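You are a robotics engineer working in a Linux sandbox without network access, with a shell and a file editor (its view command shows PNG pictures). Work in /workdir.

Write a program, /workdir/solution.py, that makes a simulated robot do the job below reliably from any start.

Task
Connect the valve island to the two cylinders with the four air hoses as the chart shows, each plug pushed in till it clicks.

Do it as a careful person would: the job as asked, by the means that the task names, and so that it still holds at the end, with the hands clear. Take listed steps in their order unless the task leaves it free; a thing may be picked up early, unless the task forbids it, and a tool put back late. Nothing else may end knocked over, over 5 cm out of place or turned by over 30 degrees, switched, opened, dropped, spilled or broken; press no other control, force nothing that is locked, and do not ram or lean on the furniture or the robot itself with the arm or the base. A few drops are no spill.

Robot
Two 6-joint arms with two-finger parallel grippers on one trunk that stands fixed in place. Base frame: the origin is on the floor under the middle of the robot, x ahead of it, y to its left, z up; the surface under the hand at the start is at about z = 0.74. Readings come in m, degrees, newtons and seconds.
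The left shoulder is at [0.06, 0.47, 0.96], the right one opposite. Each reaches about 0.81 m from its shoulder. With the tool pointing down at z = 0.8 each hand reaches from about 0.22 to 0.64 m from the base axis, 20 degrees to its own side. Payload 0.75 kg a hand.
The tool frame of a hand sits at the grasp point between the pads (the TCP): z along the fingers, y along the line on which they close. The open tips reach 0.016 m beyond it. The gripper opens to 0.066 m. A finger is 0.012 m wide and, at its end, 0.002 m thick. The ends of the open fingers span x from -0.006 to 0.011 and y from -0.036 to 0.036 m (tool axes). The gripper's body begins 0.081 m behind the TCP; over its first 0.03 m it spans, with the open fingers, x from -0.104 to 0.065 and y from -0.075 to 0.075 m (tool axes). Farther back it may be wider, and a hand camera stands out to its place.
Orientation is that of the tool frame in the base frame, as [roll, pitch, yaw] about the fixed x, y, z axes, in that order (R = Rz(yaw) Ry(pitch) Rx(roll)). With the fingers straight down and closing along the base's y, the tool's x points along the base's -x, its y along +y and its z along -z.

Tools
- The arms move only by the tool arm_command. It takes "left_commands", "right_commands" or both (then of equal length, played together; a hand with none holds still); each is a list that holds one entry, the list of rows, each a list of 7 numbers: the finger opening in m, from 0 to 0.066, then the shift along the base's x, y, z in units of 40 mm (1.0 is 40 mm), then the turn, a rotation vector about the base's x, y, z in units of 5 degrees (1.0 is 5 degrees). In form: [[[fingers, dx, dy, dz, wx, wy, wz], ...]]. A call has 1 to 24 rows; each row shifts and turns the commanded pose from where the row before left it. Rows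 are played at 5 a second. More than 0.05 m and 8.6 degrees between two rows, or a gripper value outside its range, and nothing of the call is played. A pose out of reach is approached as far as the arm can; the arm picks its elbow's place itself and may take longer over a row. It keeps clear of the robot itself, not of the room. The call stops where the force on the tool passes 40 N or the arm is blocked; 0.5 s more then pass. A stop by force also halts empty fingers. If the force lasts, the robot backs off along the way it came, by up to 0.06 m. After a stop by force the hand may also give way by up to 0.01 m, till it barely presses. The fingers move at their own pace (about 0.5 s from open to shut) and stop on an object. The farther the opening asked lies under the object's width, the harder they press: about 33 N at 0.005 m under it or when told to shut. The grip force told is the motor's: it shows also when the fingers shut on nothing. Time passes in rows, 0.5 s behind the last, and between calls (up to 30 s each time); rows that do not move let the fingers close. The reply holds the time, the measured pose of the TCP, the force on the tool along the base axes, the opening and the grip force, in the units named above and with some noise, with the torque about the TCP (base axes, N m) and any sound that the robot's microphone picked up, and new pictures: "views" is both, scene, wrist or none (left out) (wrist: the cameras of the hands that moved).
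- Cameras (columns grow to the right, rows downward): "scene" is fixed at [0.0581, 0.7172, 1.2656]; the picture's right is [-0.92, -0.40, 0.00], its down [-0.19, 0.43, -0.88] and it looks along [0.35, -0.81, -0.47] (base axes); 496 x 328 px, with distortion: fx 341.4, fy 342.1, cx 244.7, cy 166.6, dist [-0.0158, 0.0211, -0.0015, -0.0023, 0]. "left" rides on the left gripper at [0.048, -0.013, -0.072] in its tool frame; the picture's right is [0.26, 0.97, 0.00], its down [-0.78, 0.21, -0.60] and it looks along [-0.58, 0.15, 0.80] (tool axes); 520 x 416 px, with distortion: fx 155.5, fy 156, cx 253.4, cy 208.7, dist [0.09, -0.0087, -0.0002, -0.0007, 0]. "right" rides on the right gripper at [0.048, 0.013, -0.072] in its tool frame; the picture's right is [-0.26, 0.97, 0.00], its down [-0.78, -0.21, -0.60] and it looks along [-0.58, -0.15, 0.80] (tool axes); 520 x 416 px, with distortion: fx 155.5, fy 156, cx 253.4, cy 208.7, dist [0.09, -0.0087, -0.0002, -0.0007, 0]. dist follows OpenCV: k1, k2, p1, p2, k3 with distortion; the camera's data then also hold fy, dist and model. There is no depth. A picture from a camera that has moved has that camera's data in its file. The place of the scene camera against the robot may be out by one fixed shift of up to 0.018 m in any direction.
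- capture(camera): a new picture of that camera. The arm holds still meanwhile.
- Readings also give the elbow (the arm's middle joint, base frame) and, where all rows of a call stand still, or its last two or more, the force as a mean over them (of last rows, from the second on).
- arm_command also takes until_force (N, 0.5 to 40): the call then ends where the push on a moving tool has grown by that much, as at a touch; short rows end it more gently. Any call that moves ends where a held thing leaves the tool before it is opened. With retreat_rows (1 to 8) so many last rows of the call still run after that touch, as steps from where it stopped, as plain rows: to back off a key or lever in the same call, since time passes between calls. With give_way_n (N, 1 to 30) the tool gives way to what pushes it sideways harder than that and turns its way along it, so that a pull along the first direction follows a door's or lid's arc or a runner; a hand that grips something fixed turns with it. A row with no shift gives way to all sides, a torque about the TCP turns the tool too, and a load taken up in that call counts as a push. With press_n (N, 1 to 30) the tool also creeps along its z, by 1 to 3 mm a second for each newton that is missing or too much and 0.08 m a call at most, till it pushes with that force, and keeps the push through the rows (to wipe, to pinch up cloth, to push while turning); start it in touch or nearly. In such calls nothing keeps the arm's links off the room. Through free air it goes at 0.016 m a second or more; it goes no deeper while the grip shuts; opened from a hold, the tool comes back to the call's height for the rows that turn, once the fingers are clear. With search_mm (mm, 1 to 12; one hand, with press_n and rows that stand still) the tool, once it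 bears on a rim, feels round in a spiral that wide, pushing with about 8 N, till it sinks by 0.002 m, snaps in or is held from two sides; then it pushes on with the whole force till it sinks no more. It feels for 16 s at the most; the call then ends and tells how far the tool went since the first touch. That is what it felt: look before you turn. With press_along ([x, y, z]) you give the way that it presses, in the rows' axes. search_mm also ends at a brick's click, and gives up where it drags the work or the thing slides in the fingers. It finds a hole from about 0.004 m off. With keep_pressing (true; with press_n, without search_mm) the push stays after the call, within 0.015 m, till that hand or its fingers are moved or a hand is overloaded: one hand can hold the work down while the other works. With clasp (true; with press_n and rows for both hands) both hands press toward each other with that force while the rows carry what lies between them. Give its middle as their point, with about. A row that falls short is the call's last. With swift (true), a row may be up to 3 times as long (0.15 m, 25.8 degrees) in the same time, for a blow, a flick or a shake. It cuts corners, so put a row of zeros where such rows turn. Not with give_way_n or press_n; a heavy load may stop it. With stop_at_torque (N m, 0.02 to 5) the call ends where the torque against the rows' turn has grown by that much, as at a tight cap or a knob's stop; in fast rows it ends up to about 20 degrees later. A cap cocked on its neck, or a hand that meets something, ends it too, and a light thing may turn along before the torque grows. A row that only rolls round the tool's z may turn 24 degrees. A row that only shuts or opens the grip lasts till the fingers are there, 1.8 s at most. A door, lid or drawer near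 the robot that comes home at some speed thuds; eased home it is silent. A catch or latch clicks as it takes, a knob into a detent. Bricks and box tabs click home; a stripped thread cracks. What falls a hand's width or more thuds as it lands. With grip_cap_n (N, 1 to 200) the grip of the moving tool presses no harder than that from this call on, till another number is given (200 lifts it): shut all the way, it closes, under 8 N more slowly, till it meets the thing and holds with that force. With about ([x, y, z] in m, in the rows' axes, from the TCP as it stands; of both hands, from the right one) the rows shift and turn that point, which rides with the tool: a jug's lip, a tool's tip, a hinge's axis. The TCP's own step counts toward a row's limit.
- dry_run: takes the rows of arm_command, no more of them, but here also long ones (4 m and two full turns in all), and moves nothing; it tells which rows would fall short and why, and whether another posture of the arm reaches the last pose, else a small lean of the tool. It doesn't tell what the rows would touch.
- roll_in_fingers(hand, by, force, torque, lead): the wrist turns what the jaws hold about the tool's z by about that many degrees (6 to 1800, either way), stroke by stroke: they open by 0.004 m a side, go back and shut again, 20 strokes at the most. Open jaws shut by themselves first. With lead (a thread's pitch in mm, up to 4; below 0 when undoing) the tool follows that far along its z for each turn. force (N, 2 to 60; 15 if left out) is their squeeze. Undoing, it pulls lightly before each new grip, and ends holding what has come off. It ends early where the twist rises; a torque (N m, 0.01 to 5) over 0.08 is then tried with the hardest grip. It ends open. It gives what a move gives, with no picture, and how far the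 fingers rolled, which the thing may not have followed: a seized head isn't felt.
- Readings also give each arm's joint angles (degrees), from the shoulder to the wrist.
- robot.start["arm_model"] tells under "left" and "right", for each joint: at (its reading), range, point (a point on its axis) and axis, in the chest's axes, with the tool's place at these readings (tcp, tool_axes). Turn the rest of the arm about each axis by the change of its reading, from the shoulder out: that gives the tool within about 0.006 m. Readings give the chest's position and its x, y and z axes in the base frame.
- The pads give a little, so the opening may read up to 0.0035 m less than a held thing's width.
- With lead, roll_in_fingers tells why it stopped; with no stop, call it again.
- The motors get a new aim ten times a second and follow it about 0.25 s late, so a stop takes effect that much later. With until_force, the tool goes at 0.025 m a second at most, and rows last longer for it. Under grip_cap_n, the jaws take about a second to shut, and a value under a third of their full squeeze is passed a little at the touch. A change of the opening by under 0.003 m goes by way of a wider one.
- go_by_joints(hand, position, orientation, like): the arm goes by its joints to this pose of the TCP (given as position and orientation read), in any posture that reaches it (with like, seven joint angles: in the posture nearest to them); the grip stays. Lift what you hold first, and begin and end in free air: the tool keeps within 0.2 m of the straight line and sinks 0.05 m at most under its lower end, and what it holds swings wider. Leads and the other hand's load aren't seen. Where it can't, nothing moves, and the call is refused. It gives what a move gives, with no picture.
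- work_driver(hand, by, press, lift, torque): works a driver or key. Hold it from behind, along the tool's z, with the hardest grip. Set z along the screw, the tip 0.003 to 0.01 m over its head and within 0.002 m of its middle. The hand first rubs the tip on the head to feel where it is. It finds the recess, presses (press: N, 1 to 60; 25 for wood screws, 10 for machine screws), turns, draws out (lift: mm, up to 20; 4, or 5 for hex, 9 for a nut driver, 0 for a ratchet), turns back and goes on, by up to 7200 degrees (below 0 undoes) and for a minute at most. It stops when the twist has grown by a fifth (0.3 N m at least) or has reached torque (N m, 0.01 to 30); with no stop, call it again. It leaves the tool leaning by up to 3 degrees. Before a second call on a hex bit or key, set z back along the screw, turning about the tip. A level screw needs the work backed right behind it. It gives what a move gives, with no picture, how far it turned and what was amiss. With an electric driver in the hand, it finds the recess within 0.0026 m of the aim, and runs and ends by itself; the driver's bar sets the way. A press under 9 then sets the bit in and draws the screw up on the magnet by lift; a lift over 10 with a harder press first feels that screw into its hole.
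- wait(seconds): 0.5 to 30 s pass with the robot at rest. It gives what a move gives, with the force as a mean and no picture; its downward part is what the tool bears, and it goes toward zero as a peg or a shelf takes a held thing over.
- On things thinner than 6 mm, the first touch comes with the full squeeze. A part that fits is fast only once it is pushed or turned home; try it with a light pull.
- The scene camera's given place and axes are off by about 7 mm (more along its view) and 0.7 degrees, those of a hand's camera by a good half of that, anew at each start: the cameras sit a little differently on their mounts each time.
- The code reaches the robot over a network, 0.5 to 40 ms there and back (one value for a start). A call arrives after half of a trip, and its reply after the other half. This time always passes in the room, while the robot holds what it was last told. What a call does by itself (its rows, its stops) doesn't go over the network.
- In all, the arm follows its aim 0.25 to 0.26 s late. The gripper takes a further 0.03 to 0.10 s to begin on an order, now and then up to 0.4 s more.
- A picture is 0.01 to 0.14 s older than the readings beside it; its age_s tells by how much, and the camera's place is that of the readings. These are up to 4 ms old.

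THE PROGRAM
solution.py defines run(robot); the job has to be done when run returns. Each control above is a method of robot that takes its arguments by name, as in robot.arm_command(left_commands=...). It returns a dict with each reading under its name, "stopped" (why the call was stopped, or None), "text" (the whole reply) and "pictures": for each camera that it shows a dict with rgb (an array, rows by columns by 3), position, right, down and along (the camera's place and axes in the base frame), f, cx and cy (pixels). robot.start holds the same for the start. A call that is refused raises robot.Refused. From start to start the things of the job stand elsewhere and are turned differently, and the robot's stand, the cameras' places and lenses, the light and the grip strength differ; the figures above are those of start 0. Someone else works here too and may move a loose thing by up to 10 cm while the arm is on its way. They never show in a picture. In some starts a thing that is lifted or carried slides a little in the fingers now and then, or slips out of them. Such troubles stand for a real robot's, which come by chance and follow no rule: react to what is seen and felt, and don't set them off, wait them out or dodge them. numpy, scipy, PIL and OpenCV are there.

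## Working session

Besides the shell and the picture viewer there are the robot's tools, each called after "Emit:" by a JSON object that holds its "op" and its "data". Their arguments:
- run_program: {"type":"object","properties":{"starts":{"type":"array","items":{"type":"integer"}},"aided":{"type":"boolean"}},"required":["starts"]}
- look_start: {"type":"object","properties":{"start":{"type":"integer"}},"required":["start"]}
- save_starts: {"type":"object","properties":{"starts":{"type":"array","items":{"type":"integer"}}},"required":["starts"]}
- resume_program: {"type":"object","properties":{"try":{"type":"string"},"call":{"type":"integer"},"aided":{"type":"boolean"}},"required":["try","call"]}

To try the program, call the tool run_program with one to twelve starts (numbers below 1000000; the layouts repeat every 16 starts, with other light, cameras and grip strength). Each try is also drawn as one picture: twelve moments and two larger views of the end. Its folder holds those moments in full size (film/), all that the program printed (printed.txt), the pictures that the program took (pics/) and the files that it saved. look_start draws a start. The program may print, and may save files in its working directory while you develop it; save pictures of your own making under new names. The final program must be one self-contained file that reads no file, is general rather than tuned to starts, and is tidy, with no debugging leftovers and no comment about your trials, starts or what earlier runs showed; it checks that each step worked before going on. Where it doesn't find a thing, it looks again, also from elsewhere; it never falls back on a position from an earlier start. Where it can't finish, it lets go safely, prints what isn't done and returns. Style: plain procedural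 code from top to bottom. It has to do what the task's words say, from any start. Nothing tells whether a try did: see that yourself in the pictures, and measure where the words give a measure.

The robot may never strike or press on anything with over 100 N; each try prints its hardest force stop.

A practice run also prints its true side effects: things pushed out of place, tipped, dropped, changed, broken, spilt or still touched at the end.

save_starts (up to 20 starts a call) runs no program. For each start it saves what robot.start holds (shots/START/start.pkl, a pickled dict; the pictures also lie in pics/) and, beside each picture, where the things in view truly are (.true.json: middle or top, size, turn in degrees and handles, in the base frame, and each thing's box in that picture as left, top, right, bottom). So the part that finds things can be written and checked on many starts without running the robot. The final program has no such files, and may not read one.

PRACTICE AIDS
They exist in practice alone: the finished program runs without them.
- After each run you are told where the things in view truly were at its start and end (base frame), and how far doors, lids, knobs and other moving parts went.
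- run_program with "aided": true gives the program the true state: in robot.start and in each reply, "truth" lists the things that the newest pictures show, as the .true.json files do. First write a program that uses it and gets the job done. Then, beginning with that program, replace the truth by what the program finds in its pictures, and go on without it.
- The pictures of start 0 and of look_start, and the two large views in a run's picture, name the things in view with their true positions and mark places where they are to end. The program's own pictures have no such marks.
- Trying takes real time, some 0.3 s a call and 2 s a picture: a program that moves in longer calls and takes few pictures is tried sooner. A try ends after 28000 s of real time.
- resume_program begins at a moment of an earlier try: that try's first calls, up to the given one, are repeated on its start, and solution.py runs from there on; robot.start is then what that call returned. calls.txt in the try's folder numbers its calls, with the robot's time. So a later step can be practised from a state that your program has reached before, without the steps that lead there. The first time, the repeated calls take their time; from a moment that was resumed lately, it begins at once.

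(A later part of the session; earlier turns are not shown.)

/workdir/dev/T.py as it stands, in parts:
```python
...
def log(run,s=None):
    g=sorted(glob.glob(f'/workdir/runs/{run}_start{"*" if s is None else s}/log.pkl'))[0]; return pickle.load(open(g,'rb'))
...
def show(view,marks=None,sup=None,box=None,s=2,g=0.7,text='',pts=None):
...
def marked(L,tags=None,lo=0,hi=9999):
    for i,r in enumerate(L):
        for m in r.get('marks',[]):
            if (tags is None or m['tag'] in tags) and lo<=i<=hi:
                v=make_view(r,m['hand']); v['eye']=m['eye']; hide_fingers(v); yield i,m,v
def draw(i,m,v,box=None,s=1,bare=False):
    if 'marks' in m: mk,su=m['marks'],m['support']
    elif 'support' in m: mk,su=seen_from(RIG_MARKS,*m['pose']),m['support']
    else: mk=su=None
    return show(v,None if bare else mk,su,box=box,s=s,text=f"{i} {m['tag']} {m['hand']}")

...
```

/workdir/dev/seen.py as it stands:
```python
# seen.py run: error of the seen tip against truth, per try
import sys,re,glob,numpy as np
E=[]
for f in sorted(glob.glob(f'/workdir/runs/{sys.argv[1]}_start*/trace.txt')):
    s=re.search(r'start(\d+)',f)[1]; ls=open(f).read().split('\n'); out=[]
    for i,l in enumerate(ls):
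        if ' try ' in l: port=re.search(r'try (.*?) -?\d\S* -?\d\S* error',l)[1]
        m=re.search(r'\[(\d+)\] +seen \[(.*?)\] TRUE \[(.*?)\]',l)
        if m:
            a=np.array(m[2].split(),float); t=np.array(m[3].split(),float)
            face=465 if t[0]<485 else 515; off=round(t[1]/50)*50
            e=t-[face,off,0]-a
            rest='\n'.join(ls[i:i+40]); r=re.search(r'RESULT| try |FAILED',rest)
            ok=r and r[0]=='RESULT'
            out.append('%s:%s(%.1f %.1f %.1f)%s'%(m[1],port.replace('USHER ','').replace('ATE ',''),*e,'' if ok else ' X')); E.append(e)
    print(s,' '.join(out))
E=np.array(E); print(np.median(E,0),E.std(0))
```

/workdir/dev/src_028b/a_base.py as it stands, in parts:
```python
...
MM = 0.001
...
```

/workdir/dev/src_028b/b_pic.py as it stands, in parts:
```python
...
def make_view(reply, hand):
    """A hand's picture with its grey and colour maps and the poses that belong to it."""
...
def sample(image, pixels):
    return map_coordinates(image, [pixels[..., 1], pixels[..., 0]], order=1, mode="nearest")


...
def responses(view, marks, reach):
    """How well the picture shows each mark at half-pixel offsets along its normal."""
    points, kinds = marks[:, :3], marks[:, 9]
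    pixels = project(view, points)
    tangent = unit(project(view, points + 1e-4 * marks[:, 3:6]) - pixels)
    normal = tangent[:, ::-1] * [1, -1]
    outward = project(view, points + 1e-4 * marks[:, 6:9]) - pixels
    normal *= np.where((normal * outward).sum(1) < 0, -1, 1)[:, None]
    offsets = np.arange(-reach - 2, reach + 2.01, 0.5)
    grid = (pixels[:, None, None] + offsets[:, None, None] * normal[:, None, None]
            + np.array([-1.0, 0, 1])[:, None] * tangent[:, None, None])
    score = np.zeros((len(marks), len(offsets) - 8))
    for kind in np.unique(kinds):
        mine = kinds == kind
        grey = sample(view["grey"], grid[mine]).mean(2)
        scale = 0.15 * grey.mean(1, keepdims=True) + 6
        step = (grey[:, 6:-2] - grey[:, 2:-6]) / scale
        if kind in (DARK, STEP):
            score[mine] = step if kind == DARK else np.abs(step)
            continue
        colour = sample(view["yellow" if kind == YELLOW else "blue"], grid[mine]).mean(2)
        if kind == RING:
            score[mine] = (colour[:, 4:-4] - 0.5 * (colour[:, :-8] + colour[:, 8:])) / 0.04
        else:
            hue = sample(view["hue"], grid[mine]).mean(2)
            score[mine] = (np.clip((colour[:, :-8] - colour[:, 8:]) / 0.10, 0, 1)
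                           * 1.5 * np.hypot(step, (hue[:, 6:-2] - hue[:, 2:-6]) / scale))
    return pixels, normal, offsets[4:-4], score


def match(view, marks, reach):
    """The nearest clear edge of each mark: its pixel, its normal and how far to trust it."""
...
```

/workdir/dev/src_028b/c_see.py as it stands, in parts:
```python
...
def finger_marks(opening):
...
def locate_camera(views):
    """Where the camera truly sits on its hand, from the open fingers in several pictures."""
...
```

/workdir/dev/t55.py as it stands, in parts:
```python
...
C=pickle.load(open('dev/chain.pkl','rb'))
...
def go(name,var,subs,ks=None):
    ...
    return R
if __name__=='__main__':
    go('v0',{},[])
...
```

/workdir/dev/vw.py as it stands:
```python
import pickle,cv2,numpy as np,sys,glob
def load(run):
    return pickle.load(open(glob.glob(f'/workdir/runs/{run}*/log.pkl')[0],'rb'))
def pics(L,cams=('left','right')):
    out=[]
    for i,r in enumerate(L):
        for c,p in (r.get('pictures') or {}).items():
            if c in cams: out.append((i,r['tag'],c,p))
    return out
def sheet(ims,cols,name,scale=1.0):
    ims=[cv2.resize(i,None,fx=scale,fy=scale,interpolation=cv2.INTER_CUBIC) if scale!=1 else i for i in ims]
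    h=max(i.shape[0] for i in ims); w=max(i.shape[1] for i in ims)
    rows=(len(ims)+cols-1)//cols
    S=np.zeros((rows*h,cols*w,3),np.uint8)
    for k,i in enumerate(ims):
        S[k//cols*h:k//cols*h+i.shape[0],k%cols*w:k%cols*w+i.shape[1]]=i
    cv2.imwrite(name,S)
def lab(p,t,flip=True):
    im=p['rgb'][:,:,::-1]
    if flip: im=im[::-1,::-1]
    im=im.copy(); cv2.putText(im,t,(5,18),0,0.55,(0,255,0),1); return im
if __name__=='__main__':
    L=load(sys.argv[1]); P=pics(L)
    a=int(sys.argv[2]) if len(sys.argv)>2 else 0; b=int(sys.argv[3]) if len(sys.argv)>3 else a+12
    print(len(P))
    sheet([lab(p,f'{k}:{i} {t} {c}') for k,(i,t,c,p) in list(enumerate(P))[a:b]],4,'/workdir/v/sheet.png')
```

```bash
cd /workdir; grep -l "chain.pkl" dev/*.py; cat dev/t54.py 2>/dev/null | head -50; cat > dev/t63.py <<'E'
import sys; sys.path.insert(0,'dev')
from T import *
import re
np.set_printoptions(precision=2,suppress=True,linewidth=220)
off=np.arange(-4,4.1,1.0)
for f in sorted(glob.glob('runs/02[6789]_start*/log.pkl')):
    L=pickle.load(open(f,'rb')); out={}
    for i,m,v in marked(L,['rig']):
        if 'port' not in m: continue
        mk=m['marks'][-16:]; px,n,_,_=responses(v,mk,1); seen=np.isfinite(m['support'][-16:])
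        if np.nanmean(m['support'][-16:])<0.3: continue
        g=px[:,None]+off[:,None]*n[:,None]
        G=sample(v['grey'],g)[seen]; B=sample(v['blue'],g)[seen]
        ridgeG=(0.5*(G[:,2]+G[:,6])-G[:,4])/(0.15*G.mean(1)+6); ridgeB=(B[:,4]-0.5*(B[:,2]+B[:,6]))/0.04
        out.setdefault((m['hand'],m['plug'] is not None),[]).append((np.median(ridgeG),np.median(ridgeB),np.nanmean(m['support'][-16:]),np.median(B[:,4])))
    print(f[5:16],' | '.join('%s%d G %.2f/%.2f B %.2f/%.2f b %.2f'%(k[0][0],k[1],np.min(np.array(v)[:,0]),np.median(np.array(v)[:,0]),np.min(np.array(v)[:,1]),np.median(np.array(v)[:,1]),np.min(np.array(v)[:,3])) for k,v in sorted(out.items())))
    del L
E
python dev/t63.py
```

```text
dev/mk_chain.py
dev/t55.py
# residuals per group of marks in the port views, with the fit made from rings, sides and the plate edge only
import sys,time,glob,re; sys.path.insert(0,'dev')
from T import *
D=pickle.load(open('dev/ports.pkl','rb'))
np.set_printoptions(precision=2)
for tag,r,m in D:
    if m['port']!='1B': continue
    view=make_view(r,m['hand']); view['eye']=m['eye']; hide_fingers(view)
    G={'edge':EDGE_MARKS[::2],'foot':segment((0,-.09,PLATE_TOP),(0,.09,PLATE_TOP),30,Z,DARK),'top':segment((0,-.09,BLOCK_TOP),(0,.09,BLOCK_TOP),30,Z,DARK),
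       'topS':segment((0,-.09,BLOCK_TOP),(0,.09,BLOCK_TOP),30,Z,STEP),
       'side':np.vstack([segment((0,k*.095,PLATE_TOP),(0,k*.095,BLOCK_TOP),10,k*Y,STEP) for k in (1,-1)]),'ring':np.vstack([ring_marks(n,16) for n in PORT_Y])}
    use=np.vstack([G['edge'],G['ring'],G['ring'],G['ring'],G['side']])
    pose,su=refine_in_rig(view,use,m['fit'],m['fit'],[0.02]*3+[0.08]*3,(3,2,1.5,1.5))
    out=[]
    for k,g in G.items():
        mk=seen_from(g,*pose); f,n,t=match(view,mk,2.5); res=((f-project(view,mk[:,:3]))*n).sum(1); ok=t>0.3
        out.append('%s %.2f(%d)'%(k,np.median(res[ok]) if ok.any() else np.nan,ok.sum()))
    print(tag[9:],(pose[0]-m['fit'][0])/MM,turn_between(m['fit'][1],pose[1])/DEG,*out)
026_start17 l1 G 1.07/1.47 B 2.12/2.35 b 0.13 | r1 G 0.43/0.74 B 1.19/1.50 b 0.10
026_start19 l1 G 0.58/0.89 B 1.14/1.56 b 0.08 | r1 G 0.91/1.57 B 1.57/2.26 b 0.09
026_start22 l1 G 0.83/1.18 B 1.80/2.14 b 0.11 | r1 G 0.38/1.11 B 1.52/2.11 b 0.12
026_start23 l1 G 0.53/1.11 B 1.36/1.73 b 0.10 | r1 G nan/nan B nan/nan b nan
026_start24 l1 G 1.02/1.84 B 1.03/1.62 b 0.07
026_start26 l1 G 0.77/1.22 B 1.82/2.25 b 0.11 | r1 G 1.01/1.63 B 1.83/2.24 b 0.10
026_start27 l1 G 0.70/0.99 B 1.23/1.77 b 0.10 | r1 G 0.72/1.02 B 1.63/1.88 b 0.12
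026_start28 l1 G 1.65/1.66 B 1.96/2.25 b 0.13 | r1 G 0.91/1.47 B 1.58/2.11 b 0.11
026_start30 l1 G nan/nan B nan/nan b nan | r1 G 0.79/1.23 B 1.51/2.19 b 0.10
026_start31 l1 G 0.92/1.45 B 1.82/2.11 b 0.12 | r1 G 1.08/1.94 B 1.74/2.12 b 0.12
027_start32 l0 G 1.04/1.36 B 1.30/1.48 b 0.10 | l1 G 0.79/1.91 B 1.51/1.86 b 0.10 | r0 G 1.12/1.38 B 1.71/1.85 b 0.13 | r1 G 0.63/1.42 B 1.31/2.18 b 0.09
027_start35 l0 G 1.51/1.90 B 1.49/1.66 b 0.11 | l1 G 0.86/1.48 B 1.90/2.10 b 0.13 | r0 G 0.96/1.20 B 0.95/1.17 b 0.08 | r1 G 0.92/1.27 B 1.31/1.62 b 0.10
027_start39 l0 G 1.05/1.71 B 1.62/1.67 b 0.10 | l1 G 0.82/1.32 B 0.71/1.94 b 0.04 | r0 G 1.26/1.60 B 1.91/1.96 b 0.11 | r1 G 0.98/1.68 B 2.19/2.34 b 0.15
027_start40 l0 G 0.77/1.11 B 1.36/1.51 b 0.10 | l1 G 0.86/1.17 B 1.81/2.00 b 0.13 | r0 G 0.62/0.67 B 1.09/1.29 b 0.09 | r1 G 0.61/0.96 B 1.63/1.71 b 0.09
027_start41 l0 G 1.06/1.55 B 1.46/1.60 b 0.10 | l1 G 0.71/1.22 B 1.58/1.93 b 0.12 | r0 G 1.05/1.47 B 1.54/1.59 b 0.10 | r1 G 0.87/1.08 B 1.94/2.07 b 0.14
027_start42 l0 G 1.15/2.16 B 1.35/1.61 b 0.07 | l1 G 0.58/2.29 B 1.56/1.79 b 0.09 | r0 G 0.73/1.07 B 0.70/0.81 b 0.04 | r1 G 0.48/1.29 B 0.61/1.24 b 0.05
027_start44 l0 G 1.07/1.70 B 1.52/1.59 b 0.11 | l1 G 0.72/1.35 B 1.94/2.08 b 0.13 | r0 G 1.06/1.33 B 1.20/1.34 b 0.10 | r1 G 0.87/1.25 B 1.59/1.77 b 0.12
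027_start45 l0 G 1.11/1.38 B 1.31/1.46 b 0.10 | l1 G 0.58/1.15 B 1.51/1.91 b 0.12 | r0 G 0.79/1.12 B 1.18/1.26 b 0.09 | r1 G 0.60/1.08 B 1.50/1.74 b 0.11
027_start46 l0 G 1.83/1.83 B 1.49/1.49 b 0.11 | l1 G 2.02/2.11 B 1.89/1.91 b 0.13 | r0 G 1.16/1.29 B 1.04/1.12 b 0.08 | r1 G 0.64/1.77 B 0.12/1.27 b -0.00
027_start47 l0 G 2.07/2.07 B 1.62/1.62 b 0.11 | l1 G 1.95/1.99 B 2.04/2.11 b 0.16 | r0 G 1.61/1.69 B 1.86/1.97 b 0.12 | r1 G 1.37/1.66 B 2.10/2.16 b 0.14
028_start41 l0 G 0.98/1.47 B 1.56/1.65 b 0.10 | l1 G 0.88/1.05 B 1.80/1.99 b 0.12 | r0 G 1.00/1.54 B 1.46/1.52 b 0.11 | r1 G 0.83/1.35 B 1.82/2.06 b 0.13
028_start42 l0 G 1.03/1.08 B 1.42/1.86 b 0.08 | l1 G 0.54/0.93 B 1.53/1.93 b 0.10 | r0 G 0.51/0.94 B 0.55/0.94 b 0.03 | r1 G 0.36/0.67 B 0.61/1.33 b 0.05
028_start46 l0 G 0.85/1.45 B 0.88/1.15 b 0.06 | l1 G 1.95/2.22 B 1.47/1.79 b 0.09 | r0 G 1.28/1.34 B 0.98/1.11 b 0.08 | r1 G 1.77/1.79 B 1.27/1.33 b 0.08
028_start47 l0 G 1.39/1.69 B 1.63/1.79 b 0.12 | l1 G 0.85/1.52 B 2.02/2.07 b 0.14 | r0 G 1.19/1.31 B 1.81/1.86 b 0.12 | r1 G 0.89/1.30 B 1.95/2.20 b 0.13
028_start48 l0 G 1.64/2.27 B 2.03/2.11 b 0.14 | l1 G 0.91/1.43 B 2.29/2.32 b 0.15 | r0 G 1.27/1.76 B 1.46/1.53 b 0.11 | r1 G 0.89/1.47 B 1.77/2.03 b 0.13
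028_start56 l0 G 1.51/2.14 B 1.60/1.72 b 0.12 | l1 G 0.82/1.39 B 2.03/2.20 b 0.14 | r0 G 1.44/1.85 B 1.91/2.02 b 0.12 | r1 G 0.90/1.39 B 2.28/2.39 b 0.14
028_start60 l0 G 1.29/1.89 B 1.84/1.91 b 0.12 | l1 G 0.87/1.48 B 2.22/2.31 b 0.14 | r0 G 1.25/1.75 B 2.00/2.08 b 0.13 | r1 G 0.78/1.66 B 1.69/2.41 b 0.10
028_start61 l0 G 1.15/1.46 B 1.67/1.76 b 0.10 | l1 G 0.80/1.46 B 1.94/2.13 b 0.13 | r0 G 1.01/1.31 B 1.46/1.61 b 0.10 | r1 G 0.89/1.21 B 1.91/2.00 b 0.12
029_start42 l0 G 1.07/1.69 B 1.59/1.83 b 0.08 | l1 G 0.46/1.61 B 1.75/1.88 b 0.10 | r0 G 0.68/1.24 B 0.72/0.92 b 0.04 | r1 G 0.52/1.88 B 0.81/1.11 b 0.07
029_start46 l0 G 0.92/1.41 B 1.45/1.65 b 0.09 | l1 G 0.50/1.42 B 1.65/1.82 b 0.10 | r0 G 0.75/1.02 B 1.08/1.23 b 0.08 | r1 G 0.56/1.28 B 1.27/1.52 b 0.09
029_start58 l0 G 0.34/1.56 B 0.45/0.63 b 0.03 | l1 G 1.91/2.06 B 0.47/0.80 b 0.04
029_start62 l0 G 1.41/1.85 B 1.95/2.09 b 0.12 | l1 G 0.86/1.41 B 2.27/2.34 b 0.15 | r0 G 1.30/1.61 B 2.14/2.19 b 0.13 | r1 G 0.94/1.49 B 2.25/2.47 b 0.15
029_start63 l0 G 1.39/1.78 B 1.63/1.90 b 0.11 | l1 G 0.87/1.43 B 1.91/2.10 b 0.13 | r0 G 0.55/0.68 B 1.11/1.24 b 0.09 | r1 G 0.48/0.87 B 1.39/1.60 b 0.12
029_start64 l0 G 0.97/1.32 B 1.59/1.66 b 0.12 | l1 G 0.76/1.39 B 1.94/2.12 b 0.12 | r0 G 0.99/1.36 B 1.54/1.57 b 0.11 | r1 G 0.81/1.35 B 1.87/2.01 b 0.14
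029_start72 l0 G 1.11/1.27 B 1.62/1.77 b 0.11 | l1 G 0.60/0.95 B 1.87/2.15 b 0.12 | r0 G 1.51/1.85 B 1.52/1.82 b 0.10 | r1 G 0.85/1.45 B 2.05/2.25 b 0.14
029_start76 l0 G 1.45/1.52 B 2.05/2.24 b 0.13 | l1 G 0.85/1.21 B 2.38/2.46 b 0.15 | r0 G 0.87/1.32 B 1.51/1.68 b 0.11 | r1 G 0.70/1.17 B 1.77/2.07 b 0.13
029_start77 l0 G 0.82/1.00 B 1.44/1.53 b 0.10 | l1 G 0.76/1.12 B 1.82/1.93 b 0.12 | r0 G 0.99/1.22 B 1.47/1.59 b 0.10 | r1 G 0.69/1.30 B 1.88/2.02 b 0.12
029_start78 l0 G 1.13/1.46 B 1.41/1.60 b 0.10 | l1 G 0.96/1.28 B 1.86/1.94 b 0.13 | r0 G 1.16/1.44 B 1.39/1.53 b 0.10 | r1 G 0.89/1.47 B 1.84/2.04 b 0.13/workdir/dev/t63.py:11: RuntimeWarning: Mean of empty slice
  if np.nanmean(m['support'][-16:])<0.3: continue
numpy/_core/fromnumeric.py:3860: RuntimeWarning: Mean of empty slice.
  return _methods._mean(a, axis=axis, dtype=dtype,
numpy/_core/_methods.py:144: RuntimeWarning: invalid value encountered in divide
  ret = ret.dtype.type(ret / rcount)
/workdir/dev/t63.py:15: RuntimeWarning: Mean of empty slice
  out.setdefault((m['hand'],m['plug'] is not None),[]).append((np.median(ridgeG),np.median(ridgeB),np.nanmean(m['support'][-16:]),np.median(B[:,4])))
```

```bash
cd /workdir; cat dev/mk_chain.py; python dev/seen.py 029 2>&1 | tail -30; cat src/d_plug.py
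```

```text
# chains of port view, near views and the true tip
import sys,time,glob,re; sys.path.insert(0,'dev')
from T import *
C=[]
for f in sorted(glob.glob('runs/02[78]_start*')):
    L=pickle.load(open(f+'/log.pkl','rb')); tr=open(f+'/trace.txt').read()
    seen={int(m[1]):(np.array(m[2].split(),float),np.array(m[3].split(),float),float(m[4])) for m in re.finditer(r'\[(\d+)\] +seen \[(.*?)\] TRUE \[(.*?)\] yaw \S+ pitch (\S+)',tr)}
    last={}; first={}
    def slim(r,m):
        rr={k:v for k,v in r.items() if k not in('marks','text','truth','aims','sag')}; rr['pictures']={m['hand']:r['pictures'][m['hand']]}
        return rr,{k:v for k,v in m.items() if k not in('marks','support','plug')}
    for i,r in enumerate(L):
        for m in r['marks']:
            h=m['hand']
            if m['tag']=='rig' and m['guesses'] is None: last[h]={'port':slim(r,m)}; first.setdefault(h,last[h]['port'])
            elif m['tag']=='held': last[h]['held']=m['pose']; last[h]['heldview']=slim(r,m); last[h]['near']=[]
            elif m['tag']=='rig':
                last[h]['near']=last[h]['near']+[slim(r,m)]
                if i in seen:
                    a,t,p=seen[i]; face=465 if t[0]<485 else 515; t=t-[face,round(t[1]/50)*50,0]
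                    if abs(t-a)[1]<5 and abs(t-a)[0]<15: C.append(dict(last[h],tag=f[6:8]+'/'+f[14:]+' %d'%i,seen=a,true=t,pitch=p,first=first[h]))
pickle.dump(C,open('dev/chain.pkl','wb')); print(len(C))
42 49:1B(1.1 -0.1 0.6) 146:2A(1.1 -0.6 1.0) 301:2B(1.3 0.5 1.9) 389:1A(0.3 -0.2 1.3) 425:GOUT(1.3 -1.1 -0.1) 461:POUT(-0.8 0.4 1.6) 498:PIN(1.0 -0.6 0.6) 536:GIN(-1.7 -1.0 2.2)
46 85:1B(0.8 -0.5 0.4) 188:2A(1.1 0.4 0.5) 257:2B(1.4 -0.1 1.4) 328:1A(0.4 0.3 0.4) 376:GOUT(-0.1 -2.0 1.0) 421:POUT(1.2 -0.1 2.0) 473:PIN(-1.6 1.5 2.9) 519:GIN(-0.5 -0.3 0.8)
58 48:1B(7.2 3.4 -7.7) X 154:1B(6.6 3.1 -5.8) X
62 46:1B(0.9 0.1 0.4) 130:2A(0.4 -0.4 0.9) 213:2B(0.5 0.3 0.2) 277:1A(0.1 0.3 0.8) 316:GOUT(0.5 0.0 0.2) 353:POUT(-1.1 0.5 1.5) 390:PIN(-1.6 0.0 2.5) 438:GIN(0.0 -0.1 1.1)
63 49:1B(1.0 -0.3 0.3) 161:2A(1.1 0.0 0.7) 254:2B(0.6 -0.1 0.1) 317:1A(1.4 0.2 -0.1) 353:GOUT(0.4 0.3 0.7) 388:POUT(0.9 -0.1 0.8) 460:PIN(1.9 0.4 0.4) 497:GIN(0.7 0.0 0.1)
64 98:1B(1.1 -0.8 0.6) 199:2A(1.1 -0.1 0.5) 264:2B(-0.3 -1.3 0.8) 326:1A(0.5 -0.6 0.1) 362:GOUT(1.5 0.1 0.0) 397:POUT(0.8 -0.3 1.0) 434:PIN(0.9 0.0 0.9) 470:GIN(0.5 0.5 0.9)
72 87:1B(0.4 0.7 0.8) 149:2A(0.1 -0.4 0.8) 215:2B(1.9 -1.0 -0.1) 341:1A(0.4 0.2 1.2) 377:GOUT(-32.1 -22.0 0.6) 413:POUT(0.4 -0.7 0.7) 450:PIN(0.5 -0.2 -0.6) 487:GIN(-22.1 -23.9 6.5) X 538:GIN(-41.8 -15.9 6.8) X 588:GIN(-50.0 9.0 3.9) X 642:GIN(-2.7 -6.4 3.0) X 656:GIN(-5.0 -12.6 2.2)
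76 48:1B(1.0 -0.6 0.5) 160:2A(1.7 -1.7 -0.7) 222:2B(2.4 -0.4 -0.7) 284:1A(0.1 0.1 0.4) 367:GOUT(1.3 0.3 0.3) 402:POUT(0.7 0.4 0.2) 437:PIN(1.1 0.5 0.7) 475:GIN(-0.5 -0.5 1.4)
77 47:1B(1.6 -0.1 0.2) 110:2A(1.3 -0.6 0.1) 172:2B(1.6 0.6 0.1) 256:1A(1.4 0.5 0.2) 304:GOUT(1.0 0.0 0.4) 339:POUT(-0.1 -0.1 1.5) 385:PIN(0.8 -0.5 0.1) 422:GIN(0.0 0.0 0.7)
78 47:1B(0.6 0.2 0.2) 139:2A(0.7 -0.2 1.1) 223:2B(1.2 -0.5 0.3) 284:1A(-0.1 -0.4 1.9) 321:GOUT(1.5 -0.8 0.6) 357:POUT(0.2 0.4 1.5) 395:PIN(2.2 0.1 0.0) 430:GIN(-1.4 -0.0 1.2)
[ 0.7  -0.1   0.65] [8.66451498 4.47389407 1.73521177]


# ---------------------------------------------------------------- plugs
# A plug's own frame: the origin in its middle, x toward the nipple, a flat of the hexagon up.

TIP, HEX_FRONT, HEX_REAR, HEX_CORNER, HEX_FLAT = 0.024, 0.010, -0.012, 0.009, 0.0078
BOOT = [(-0.024, 0), (-0.024, 0.0045), (-0.020, 0.0066), (HEX_REAR, 0.0066), (HEX_REAR, 0)]
NIPPLE = [(HEX_FRONT, 0), (HEX_FRONT, 0.003), (0.0225, 0.003), (TIP, 0.002), (TIP, 0)]
HEXAGON = np.array([turn(k * 60 * DEG * X) @ Y for k in range(7)])
COLOUR_KIND = {"blue": BLUE, "yellow": YELLOW}


def turned_outline(profile, eye, kind):
    """Silhouette marks of a convex turned shape; the profile lists (x, radius) back to front."""
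    profile = np.array(profile)
    runs = np.diff(profile, axis=0)
    slopes = np.arctan2(-runs[:, 1], runs[:, 0])
    across = np.hypot(eye[1], eye[2])
    spots = []
    for corner, run, slope in zip(profile, runs, slopes):
        count = int(run[0] / 0.002)
        for x, radius in corner + (np.arange(count)[:, None] + 0.5) / max(count, 1) * run:
            height = (radius - np.tan(slope) * (eye[0] - x)) / across
            if abs(height) < 1:
                spots += [(x, radius, slope, k * np.arccos(height)) for k in (1, -1)]
    for (x, radius), low, high in zip(profile[1:-1], slopes[:-1], slopes[1:]):
        for angle in (np.arange(24) + 0.5) * np.pi / 12:
            slope = np.arctan((radius - across * np.cos(angle)) / (eye[0] - x))
            if low <= slope <= high:
                spots.append((x, radius, slope, angle))
    x, radius, slope, angle = np.array(spots).T[:, :, None]
    up = unit(eye * [0, 1, 1])
    radial = np.cos(angle) * up + np.sin(angle) * np.cross(X, up)
    points, outward = x * X + radius * radial, np.sin(slope) * X + np.cos(slope) * radial
    return np.c_[points, unit(np.cross(outward, eye - points)), outward, np.full(len(points), kind)]


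def off_axis(marks, eye, x):
    """How far from the plug's axis the sight line to each mark passes the plane at x."""
    share = (x - marks[:, :1]) / (eye[0] - marks[:, :1])
    crossing = marks[:, :3] + share * (eye - marks[:, :3])
    return np.where(share[:, 0] >= 0, np.hypot(crossing[:, 1], crossing[:, 2]), np.inf)


def plug_marks(colour, eye):
    """The edges of a plug that show from the eye, both in the plug's frame."""
    boot, nipple = turned_outline(BOOT, eye, COLOUR_KIND[colour]), turned_outline(NIPPLE, eye, STEP)
    beside_hose = np.abs(boot[:, :3] @ unit(np.cross(X, eye))) > 0.004
    before_hexagon = (eye[0] < HEX_REAR) | (off_axis(boot, eye, HEX_REAR) > HEX_CORNER)
    marks = [boot[(beside_hose | (boot[:, 0] == HEX_REAR)) & before_hexagon],
             nipple[off_axis(nipple, eye, HEX_FRONT) > HEX_CORNER]]
    corners = HEX_CORNER * HEXAGON
    normals = unit(corners[:-1] + corners[1:])
    facing = normals @ eye > HEX_FLAT + 0.12 * np.linalg.norm(eye)
    for i in range(6):
        if facing[i] or facing[i - 1]:
            marks.append(segment(corners[i] + HEX_REAR * X, corners[i] + HEX_FRONT * X, 8,
                                 unit(corners[i]), STEP))
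        if facing[i]:
            marks.append(segment(corners[i] + HEX_FRONT * X, corners[i + 1] + HEX_FRONT * X, 5,
                                 X + normals[i], STEP))
    return np.vstack(marks)


def placed(marks, place, axes):
    return np.c_[marks[:, :3] @ axes.T + place, marks[:, 3:6] @ axes.T, marks[:, 6:9] @ axes.T, marks[:, 9]]


def fit_plug(view, colour, start, prior, spread, reaches):
    """Fits a plug in the tool's frame; spread is along and about the prior's axes."""
    def pose(v):
        return prior[0] + prior[1] @ v[:3], prior[1] @ turn(v[3:])

    values = np.r_[(start[0] - prior[0]) @ prior[1], turn_between(np.eye(3), prior[1].T @ start[1])]
    for part in (reaches[:-2], reaches[-2:]):
        place, axes = pose(values)
        marks = plug_marks(colour, (view["eye"] - place) @ axes)
        values, support = fit_outline(view, lambda v: placed(marks, *pose(v)), values, np.zeros(6),
                                      np.array(spread), part)
    metal = marks[:, 9] == STEP
    support = np.nan_to_num(support)
    return {"colour": colour, "pose": pose(values), "boot": support[~metal].mean(), "metal": support[metal].mean(),
            "tip": support[marks[:, 0] > 0.02].sum() / 8, "marks": placed(marks, *pose(values)), "support": support}


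# Spots around the middle of a boot, in mm along and across: boot, hose, hexagon, bare mat.
END_SPOTS = np.array([(2, 0), (1, 4.5), (1, -4.5), (-2, 4.5), (-2, -4.5), (-4, 0), (-12, 0), (-20, 0),
                      (8, 0), (12, 0), (16, 0), (22, 0), (9, 5), (9, -5),
                      (0, 12), (0, -12), (-14, 8), (-14, -8)]) * MM


def distinct(ends, gap=0.013):
    """Of sightings that share a boot, only the best; the best come first."""
    kept = []
    for end in sorted(ends, key=lambda e: -e["quality"]):
        boot = end["at"][:2] - 0.016 * turn(end["yaw"] * Z)[:2, 0]
        if all(np.linalg.norm(boot - other) > gap for _, other in kept):
            kept.append((end, boot))
    return [end for end, _ in kept]


def find_ends(view, place, axes, colour, span):
    """Loose plugs in a picture taken with the tool at this place and these axes in the rig's frame."""
    cell = 1.5 * MM
    steps = np.arange(-span, span, cell)
    ground = (lattice(steps, steps, [HEX_FLAT]) + place * [1, 1, 0]).reshape(len(steps), -1, 3)
    local = (ground - place) @ axes
    pixels = project(view, local)
    seen = (in_sight(view, pixels) & (unit(local - view["eye"]) @ axes[2] < -0.45)).astype(np.float32)
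    paints = {each: np.clip((sample(view[each], pixels) - 0.05) / 0.17, 0, 1) * seen for each in COLOUR_KIND}
    paint = paints[colour]
    spots = np.argwhere(cv2.blur(paint, (5, 5)) > 0.55)
    if not len(spots):
        return []
    yaws = np.arange(36) * 10 * DEG
    cos, sin = np.cos(yaws)[:, None], np.sin(yaws)[:, None]
    along, across = END_SPOTS.T / cell
    where = spots[:, None, None, ::-1] + np.stack([sin * along + cos * across, cos * along - sin * across], -1)
    tint, bare = sample(paint, where), sample(np.maximum(*paints.values()), where[..., 8:14, :])
    score = (0.25 * (tint[..., :6].mean(-1) + tint[..., :6].min(-1) + tint[..., 6:8].mean(-1) + tint[..., 6:8].max(-1))
             - bare.mean(-1) - 0.5 * np.minimum(tint[..., 14::2].mean(-1), tint[..., 15::2].mean(-1))
             - 3 * (1 - sample(seen, where).mean(-1)))
    ends = []
    while score.max() > 0.6:
        i, k = np.unravel_index(score.argmax(), score.shape)
        shape = score[i, k]
        score[np.outer(np.linalg.norm(spots - spots[i], axis=1) * cell < 0.010, np.cos(yaws - yaws[k]) > 0.5)] = 0
        boot, close = ground[tuple(spots[i])], place[2] < 0.075
        sight = boot - place - axes @ view["eye"]
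        fits = []
        # A plug lies nose down where its hose arches over another.
        for turned, dip, error in lattice(np.array([0, -10, 10, -20, 20]) * DEG, np.array([0, 14]) * DEG,
                                          [0, -0.005, 0.005] if close else [0]):
            lying, lift = turn((yaws[k] + turned) * Z) @ turn(dip * Y), 0.026 * np.sin(dip) + error
            guess = (boot + lift * sight / sight[2] + 0.016 * lying[:, 0] - place) @ axes, axes.T @ lying
            spread = [0.005, 0.005, 0.006, 0.2, 0.08, 0.2] if close else [0.005, 0.005, 0.001, 0.02, 0.02, 0.2]
            fit = fit_plug(view, colour, guess, guess, spread, (7, 4, 3, 2, 1.5)[not close:])
            fits.append((fit["boot"] + fit["metal"] - 0.3 * dip, fit))
        end = max(fits, key=lambda f: f[0])[1]
        heading = axes @ end["pose"][1][:, 0]
        end.update(at=place + axes @ end["pose"][0], yaw=np.arctan2(heading[1], heading[0]),
                   dip=-np.arcsin(heading[2]), quality=shape + end["boot"] + end["metal"])
        ends.append(end)
    return distinct(ends)
```

```bash
cd /workdir; mv dev/chain.pkl dev/chain_old.pkl; sed -i "s#runs/02\[78\]_start\*#runs/029_start*#" dev/mk_chain.py; python dev/mk_chain.py; cat > dev/t64.py <<'E'
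from t55 import *
PIC=open('src/b_pic.py').read()
OLD="score[mine] = (colour[:, 4:-4] - 0.5 * (colour[:, :-8] + colour[:, 8:])) / 0.04"
def worst(R):
    for k,r in enumerate(R):
        if np.abs(r[0]-[0.7,0,0.6])[[0,2]].max()>2.2 or not r[1]: print('    ',k,C[k]['tag'],C[k]['port'][1]['port'],r[0],r[1],'was',C[k]['true']-C[k]['seen'])
def var(name,new):
    assert OLD in PIC; exec(PIC.replace(OLD,new),T.__dict__); R=go(name,{},[]); worst(R)
    E=np.array([r[0] for r in R]); print('   robust sd',1.48*np.median(np.abs(E-np.median(E,0)),0).round(2), 'rms',np.sqrt((np.clip(E-np.median(E,0),-4,4)**2).mean(0))*10)
V={'old':OLD,
 'mul':"score[mine] = (colour[:, 4:-4] - 0.5 * (colour[:, :-8] + colour[:, 8:])) / 0.06 * (1 + np.maximum(np.minimum(grey[:, :-8], grey[:, 8:]) - grey[:, 4:-4], 0) / scale)",
 'mul2':"score[mine] = (colour[:, 4:-4] - 0.5 * (colour[:, :-8] + colour[:, 8:])) / 0.05 * (1 + np.maximum(0.5*(grey[:, :-8]+ grey[:, 8:]) - grey[:, 4:-4], 0) / scale)",
 'gate':"b = (colour[:, 4:-4] - 0.5 * (colour[:, :-8] + colour[:, 8:])) / 0.04; score[mine] = 0.5 * b + np.clip(b / 0.3, 0, 1) * (0.5*(grey[:, :-8]+ grey[:, 8:]) - grey[:, 4:-4]) / scale",
}
if __name__=='__main__':
    for n in sys.argv[1:]: var(n,V[n])
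E
time python dev/t64.py old mul
```

```text
72
old fail 0
  usual valve  n 30 x [-0.2  0.1  1.   2.   7.2] z [-7.7 -0.7  0.3  1.   1.9]
  usual cyl    n 26 x [-1.6 -0.5  0.7  1.8  2.3] z [-0.6  0.   0.6  1.4  2.5]
  42/46 valve  n  8 x [0.4 0.5 1.1 1.3 1.4] z [0.4 0.4 0.8 1.5 1.9]
  42/46 cyl    n  8 x [-1.7 -1.6 -0.3  1.2  1.3] z [-0.1  0.4  1.3  2.4  2.9]
     7 29/42 536 GATE IN [-1.7 -1.   2.2] True was [-1.7 -1.   2.2]
     14 29/46 473 PUSHER IN [-1.5  1.5  2.9] True was [-1.6  1.5  2.9]
     16 29/58 48 1B [ 7.2  3.4 -7.7] True was [ 7.2  3.4 -7.7]
     17 29/58 154 1B [ 6.6  3.1 -5.8] True was [ 6.6  3.1 -5.8]
     24 29/62 390 PUSHER IN [-1.6 -0.   2.5] True was [-1.6  0.   2.5]
   robust sd [0.7 0.5 0.6] rms [10.9  7.9  9.6]
mul fail 0
  usual valve  n 30 x [-0.3  0.1  1.   1.8  6.9] z [-7.7 -0.8  0.2  0.8  1.7]
  usual cyl    n 26 x [-1.8 -0.1  0.6  1.7  2.6] z [-0.9 -0.2  0.3  1.2  2.4]
  42/46 valve  n  8 x [0.4 0.4 0.9 1.2 1.4] z [0.4 0.4 0.9 1.6 2.1]
  42/46 cyl    n  8 x [-1.9 -1.8 -0.3  1.4  1.7] z [-0.3  0.3  1.4  2.5  3.1]
     7 29/42 536 GATE IN [-1.8 -1.1  2.2] True was [-1.7 -1.   2.2]
     14 29/46 473 PUSHER IN [-1.9  1.5  3.1] True was [-1.6  1.5  2.9]
     16 29/58 48 1B [ 6.9  3.3 -7.7] True was [ 7.2  3.4 -7.7]
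     17 29/58 154 1B [ 6.5  3.2 -5.8] True was [ 6.6  3.1 -5.8]
     24 29/62 390 PUSHER IN [-1.6 -0.1  2.4] True was [-1.6  0.   2.5]
     71 29/78 430 GATE IN [-1.8 -0.   1.2] True was [-1.4 -0.   1.2]
   robust sd [0.6 0.5 0.7] rms [11.1  7.9 10. ]
real	2m59.996s
user	5m52.694s
sys	0m1.544s
```

```bash
cd /workdir/dev; cat > t65.py <<'E'
from T import *
run,s,h=sys.argv[1],int(sys.argv[2]),sys.argv[3]
L=log(run,s)
vs=[make_view(L[i],h) for i in (0,1)]
eye=locate_camera(vs); print(eye/MM, vs[0]['eye']/MM)
ims=[]
for v in vs:
    v['eye']=eye; mk=finger_marks(v['opening']); f,n,t=match(v,mk,2)
    ims.append(show(v,mk,t,box=(130,120,400,280),s=4))
for i,m,v in marked(L,['held']):
    if m['hand']==h and len(ims)<4:
        ims.append(np.hstack([draw(i,m,v,(215,170,305,290),6),draw(i,m,v,(215,170,305,290),6,True)]))
sheet(ims,2,'/workdir/v/a.png')
E
python t65.py 029 58 left; grep -h "eye" ../runs/02[6789]*/trace.txt | cut -c1-40 | sort | uniq | awk '{$1="";print}' | sort | paste - - - | head -40
```

```text
[ 43.07 -13.15 -67.52] [ 48.04 -13.   -72.57]
 left eye [ 41.4 -17. -72.3] rig [-1	 left eye [ 41.8 -8.7 -69.6] rig [-1	 left eye [ 43.1 -13.1 -67.5] rig [-2
 left eye [ 44.5 -9.4 -67.8] rig [-1	 left eye [ 44.8 -16.3 -63.3] rig [-1	 left eye [ 45. -9.9 -74.8] rig [-1
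 left eye [ 45.1 -15.6 -74.9] rig [-1	 left eye [ 45.4 -14.9 -71.8] rig [-1	 left eye [ 45.4 -15. -71.8] rig [-1
 left eye [ 45.7 -11. -70.8] rig [-1	 left eye [ 45.8 -8.6 -70.3] rig [-1	 left eye [ 46.2 -14.3 -73.1] rig [-1
 left eye [ 46.5 -11.5 -73.8] rig [-1	 left eye [ 46.5 -11.9 -74.1] rig [-1	 left eye [ 46.6 -14.7 -70.1] rig [-1
 left eye [ 46.7 -13.7 -66.5] rig [-1	 left eye [ 46.8 -12.2 -75.3] rig [-1	 left eye [ 47.2 -7.3 -69.4] rig [-1
 left eye [ 47.4 -10. -72.5] rig [-1	 left eye [ 47.8 -10. -73. ] rig [-1	 left eye [ 47.8 -14.7 -78.1] rig [-1
 left eye [ 47.9 -13. -76.5] rig [-1	 left eye [ 48.4 -12.1 -78.1] rig [-1	 left eye [ 48.5 -13.2 -70. ] rig [-1
 left eye [ 48.7 -17.5 -76.5] rig [-1	 left eye [ 49.2 -12.3 -74. ] rig [-1	 left eye [ 49.6 -13.1 -77.5] rig [-1
 left eye [ 50.3 -16.4 -69.5] rig [-1	 left eye [ 50.9 -13.3 -73.6] rig [-1	 left eye [ 51.4 -17.1 -74. ] rig [-1
 left eye [ 51.8 -17.7 -78.4] rig [-1	 left eye [ 52.6 -10.5 -78.2] rig [-1	 left eye [ 53.7 -9.8 -78.4] rig [-1
 right eye [ 42. 14. -73.2] rig [-	 right eye [ 43.4 10.2 -71.2] rig [-	 right eye [ 43.4 9.1 -69.7] rig [-
 right eye [ 43.8 17.3 -71.3] rig [-	 right eye [ 44. 15. -76.] rig [-193	 right eye [ 44.5 11.5 -66.4] rig [-
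 right eye [ 44.7 15.3 -74.8] rig [-	 right eye [ 45.4 13.9 -72.9] rig [-	 right eye [ 45.5 12.5 -70. ] rig [-
 right eye [ 45.7 11.4 -72.1] rig [-	 right eye [ 46.1 12.7 -74.8] rig [-	 right eye [ 46.3 10.5 -64.3] rig [-
 right eye [ 46.4 11. -72.6] rig [-	 right eye [ 46.6 11.7 -76.7] rig [-	 right eye [ 47.6 10.8 -70.8] rig [-
 right eye [ 48.2 10.5 -78.2] rig [-	 right eye [ 48.2 13.8 -74.1] rig [-	 right eye [ 48.2 16.5 -74. ] rig [-
 right eye [ 48.7 10.7 -68.4] rig [-	 right eye [ 48.8 7.4 -79.7] rig [-	 right eye [ 48.9 9.3 -77.2] rig [-
 right eye [ 49. 12.1 -73.9] rig [-	 right eye [ 49.5 13.5 -73.6] rig [-	 right eye [ 49.5 14.2 -73.9] rig [-
 right eye [ 49.5 9.3 -77.6] rig [-	 right eye [ 49.7 13.9 -76.9] rig [-	 right eye [ 50. 11.8 -74.7] rig [-
 right eye [ 50.4 13.6 -79.1] rig [-	 right eye [ 50.5 15.2 -74.3] rig [-	 right eye [ 51.9 15.5 -80.1] rig [-
 right eye [ 52.3 10. -72.1] rig [-	 right eye [ 52.4 10. -72.1] rig [-	 right eye [ 55.1 13.3 -76.2] rig [-
```

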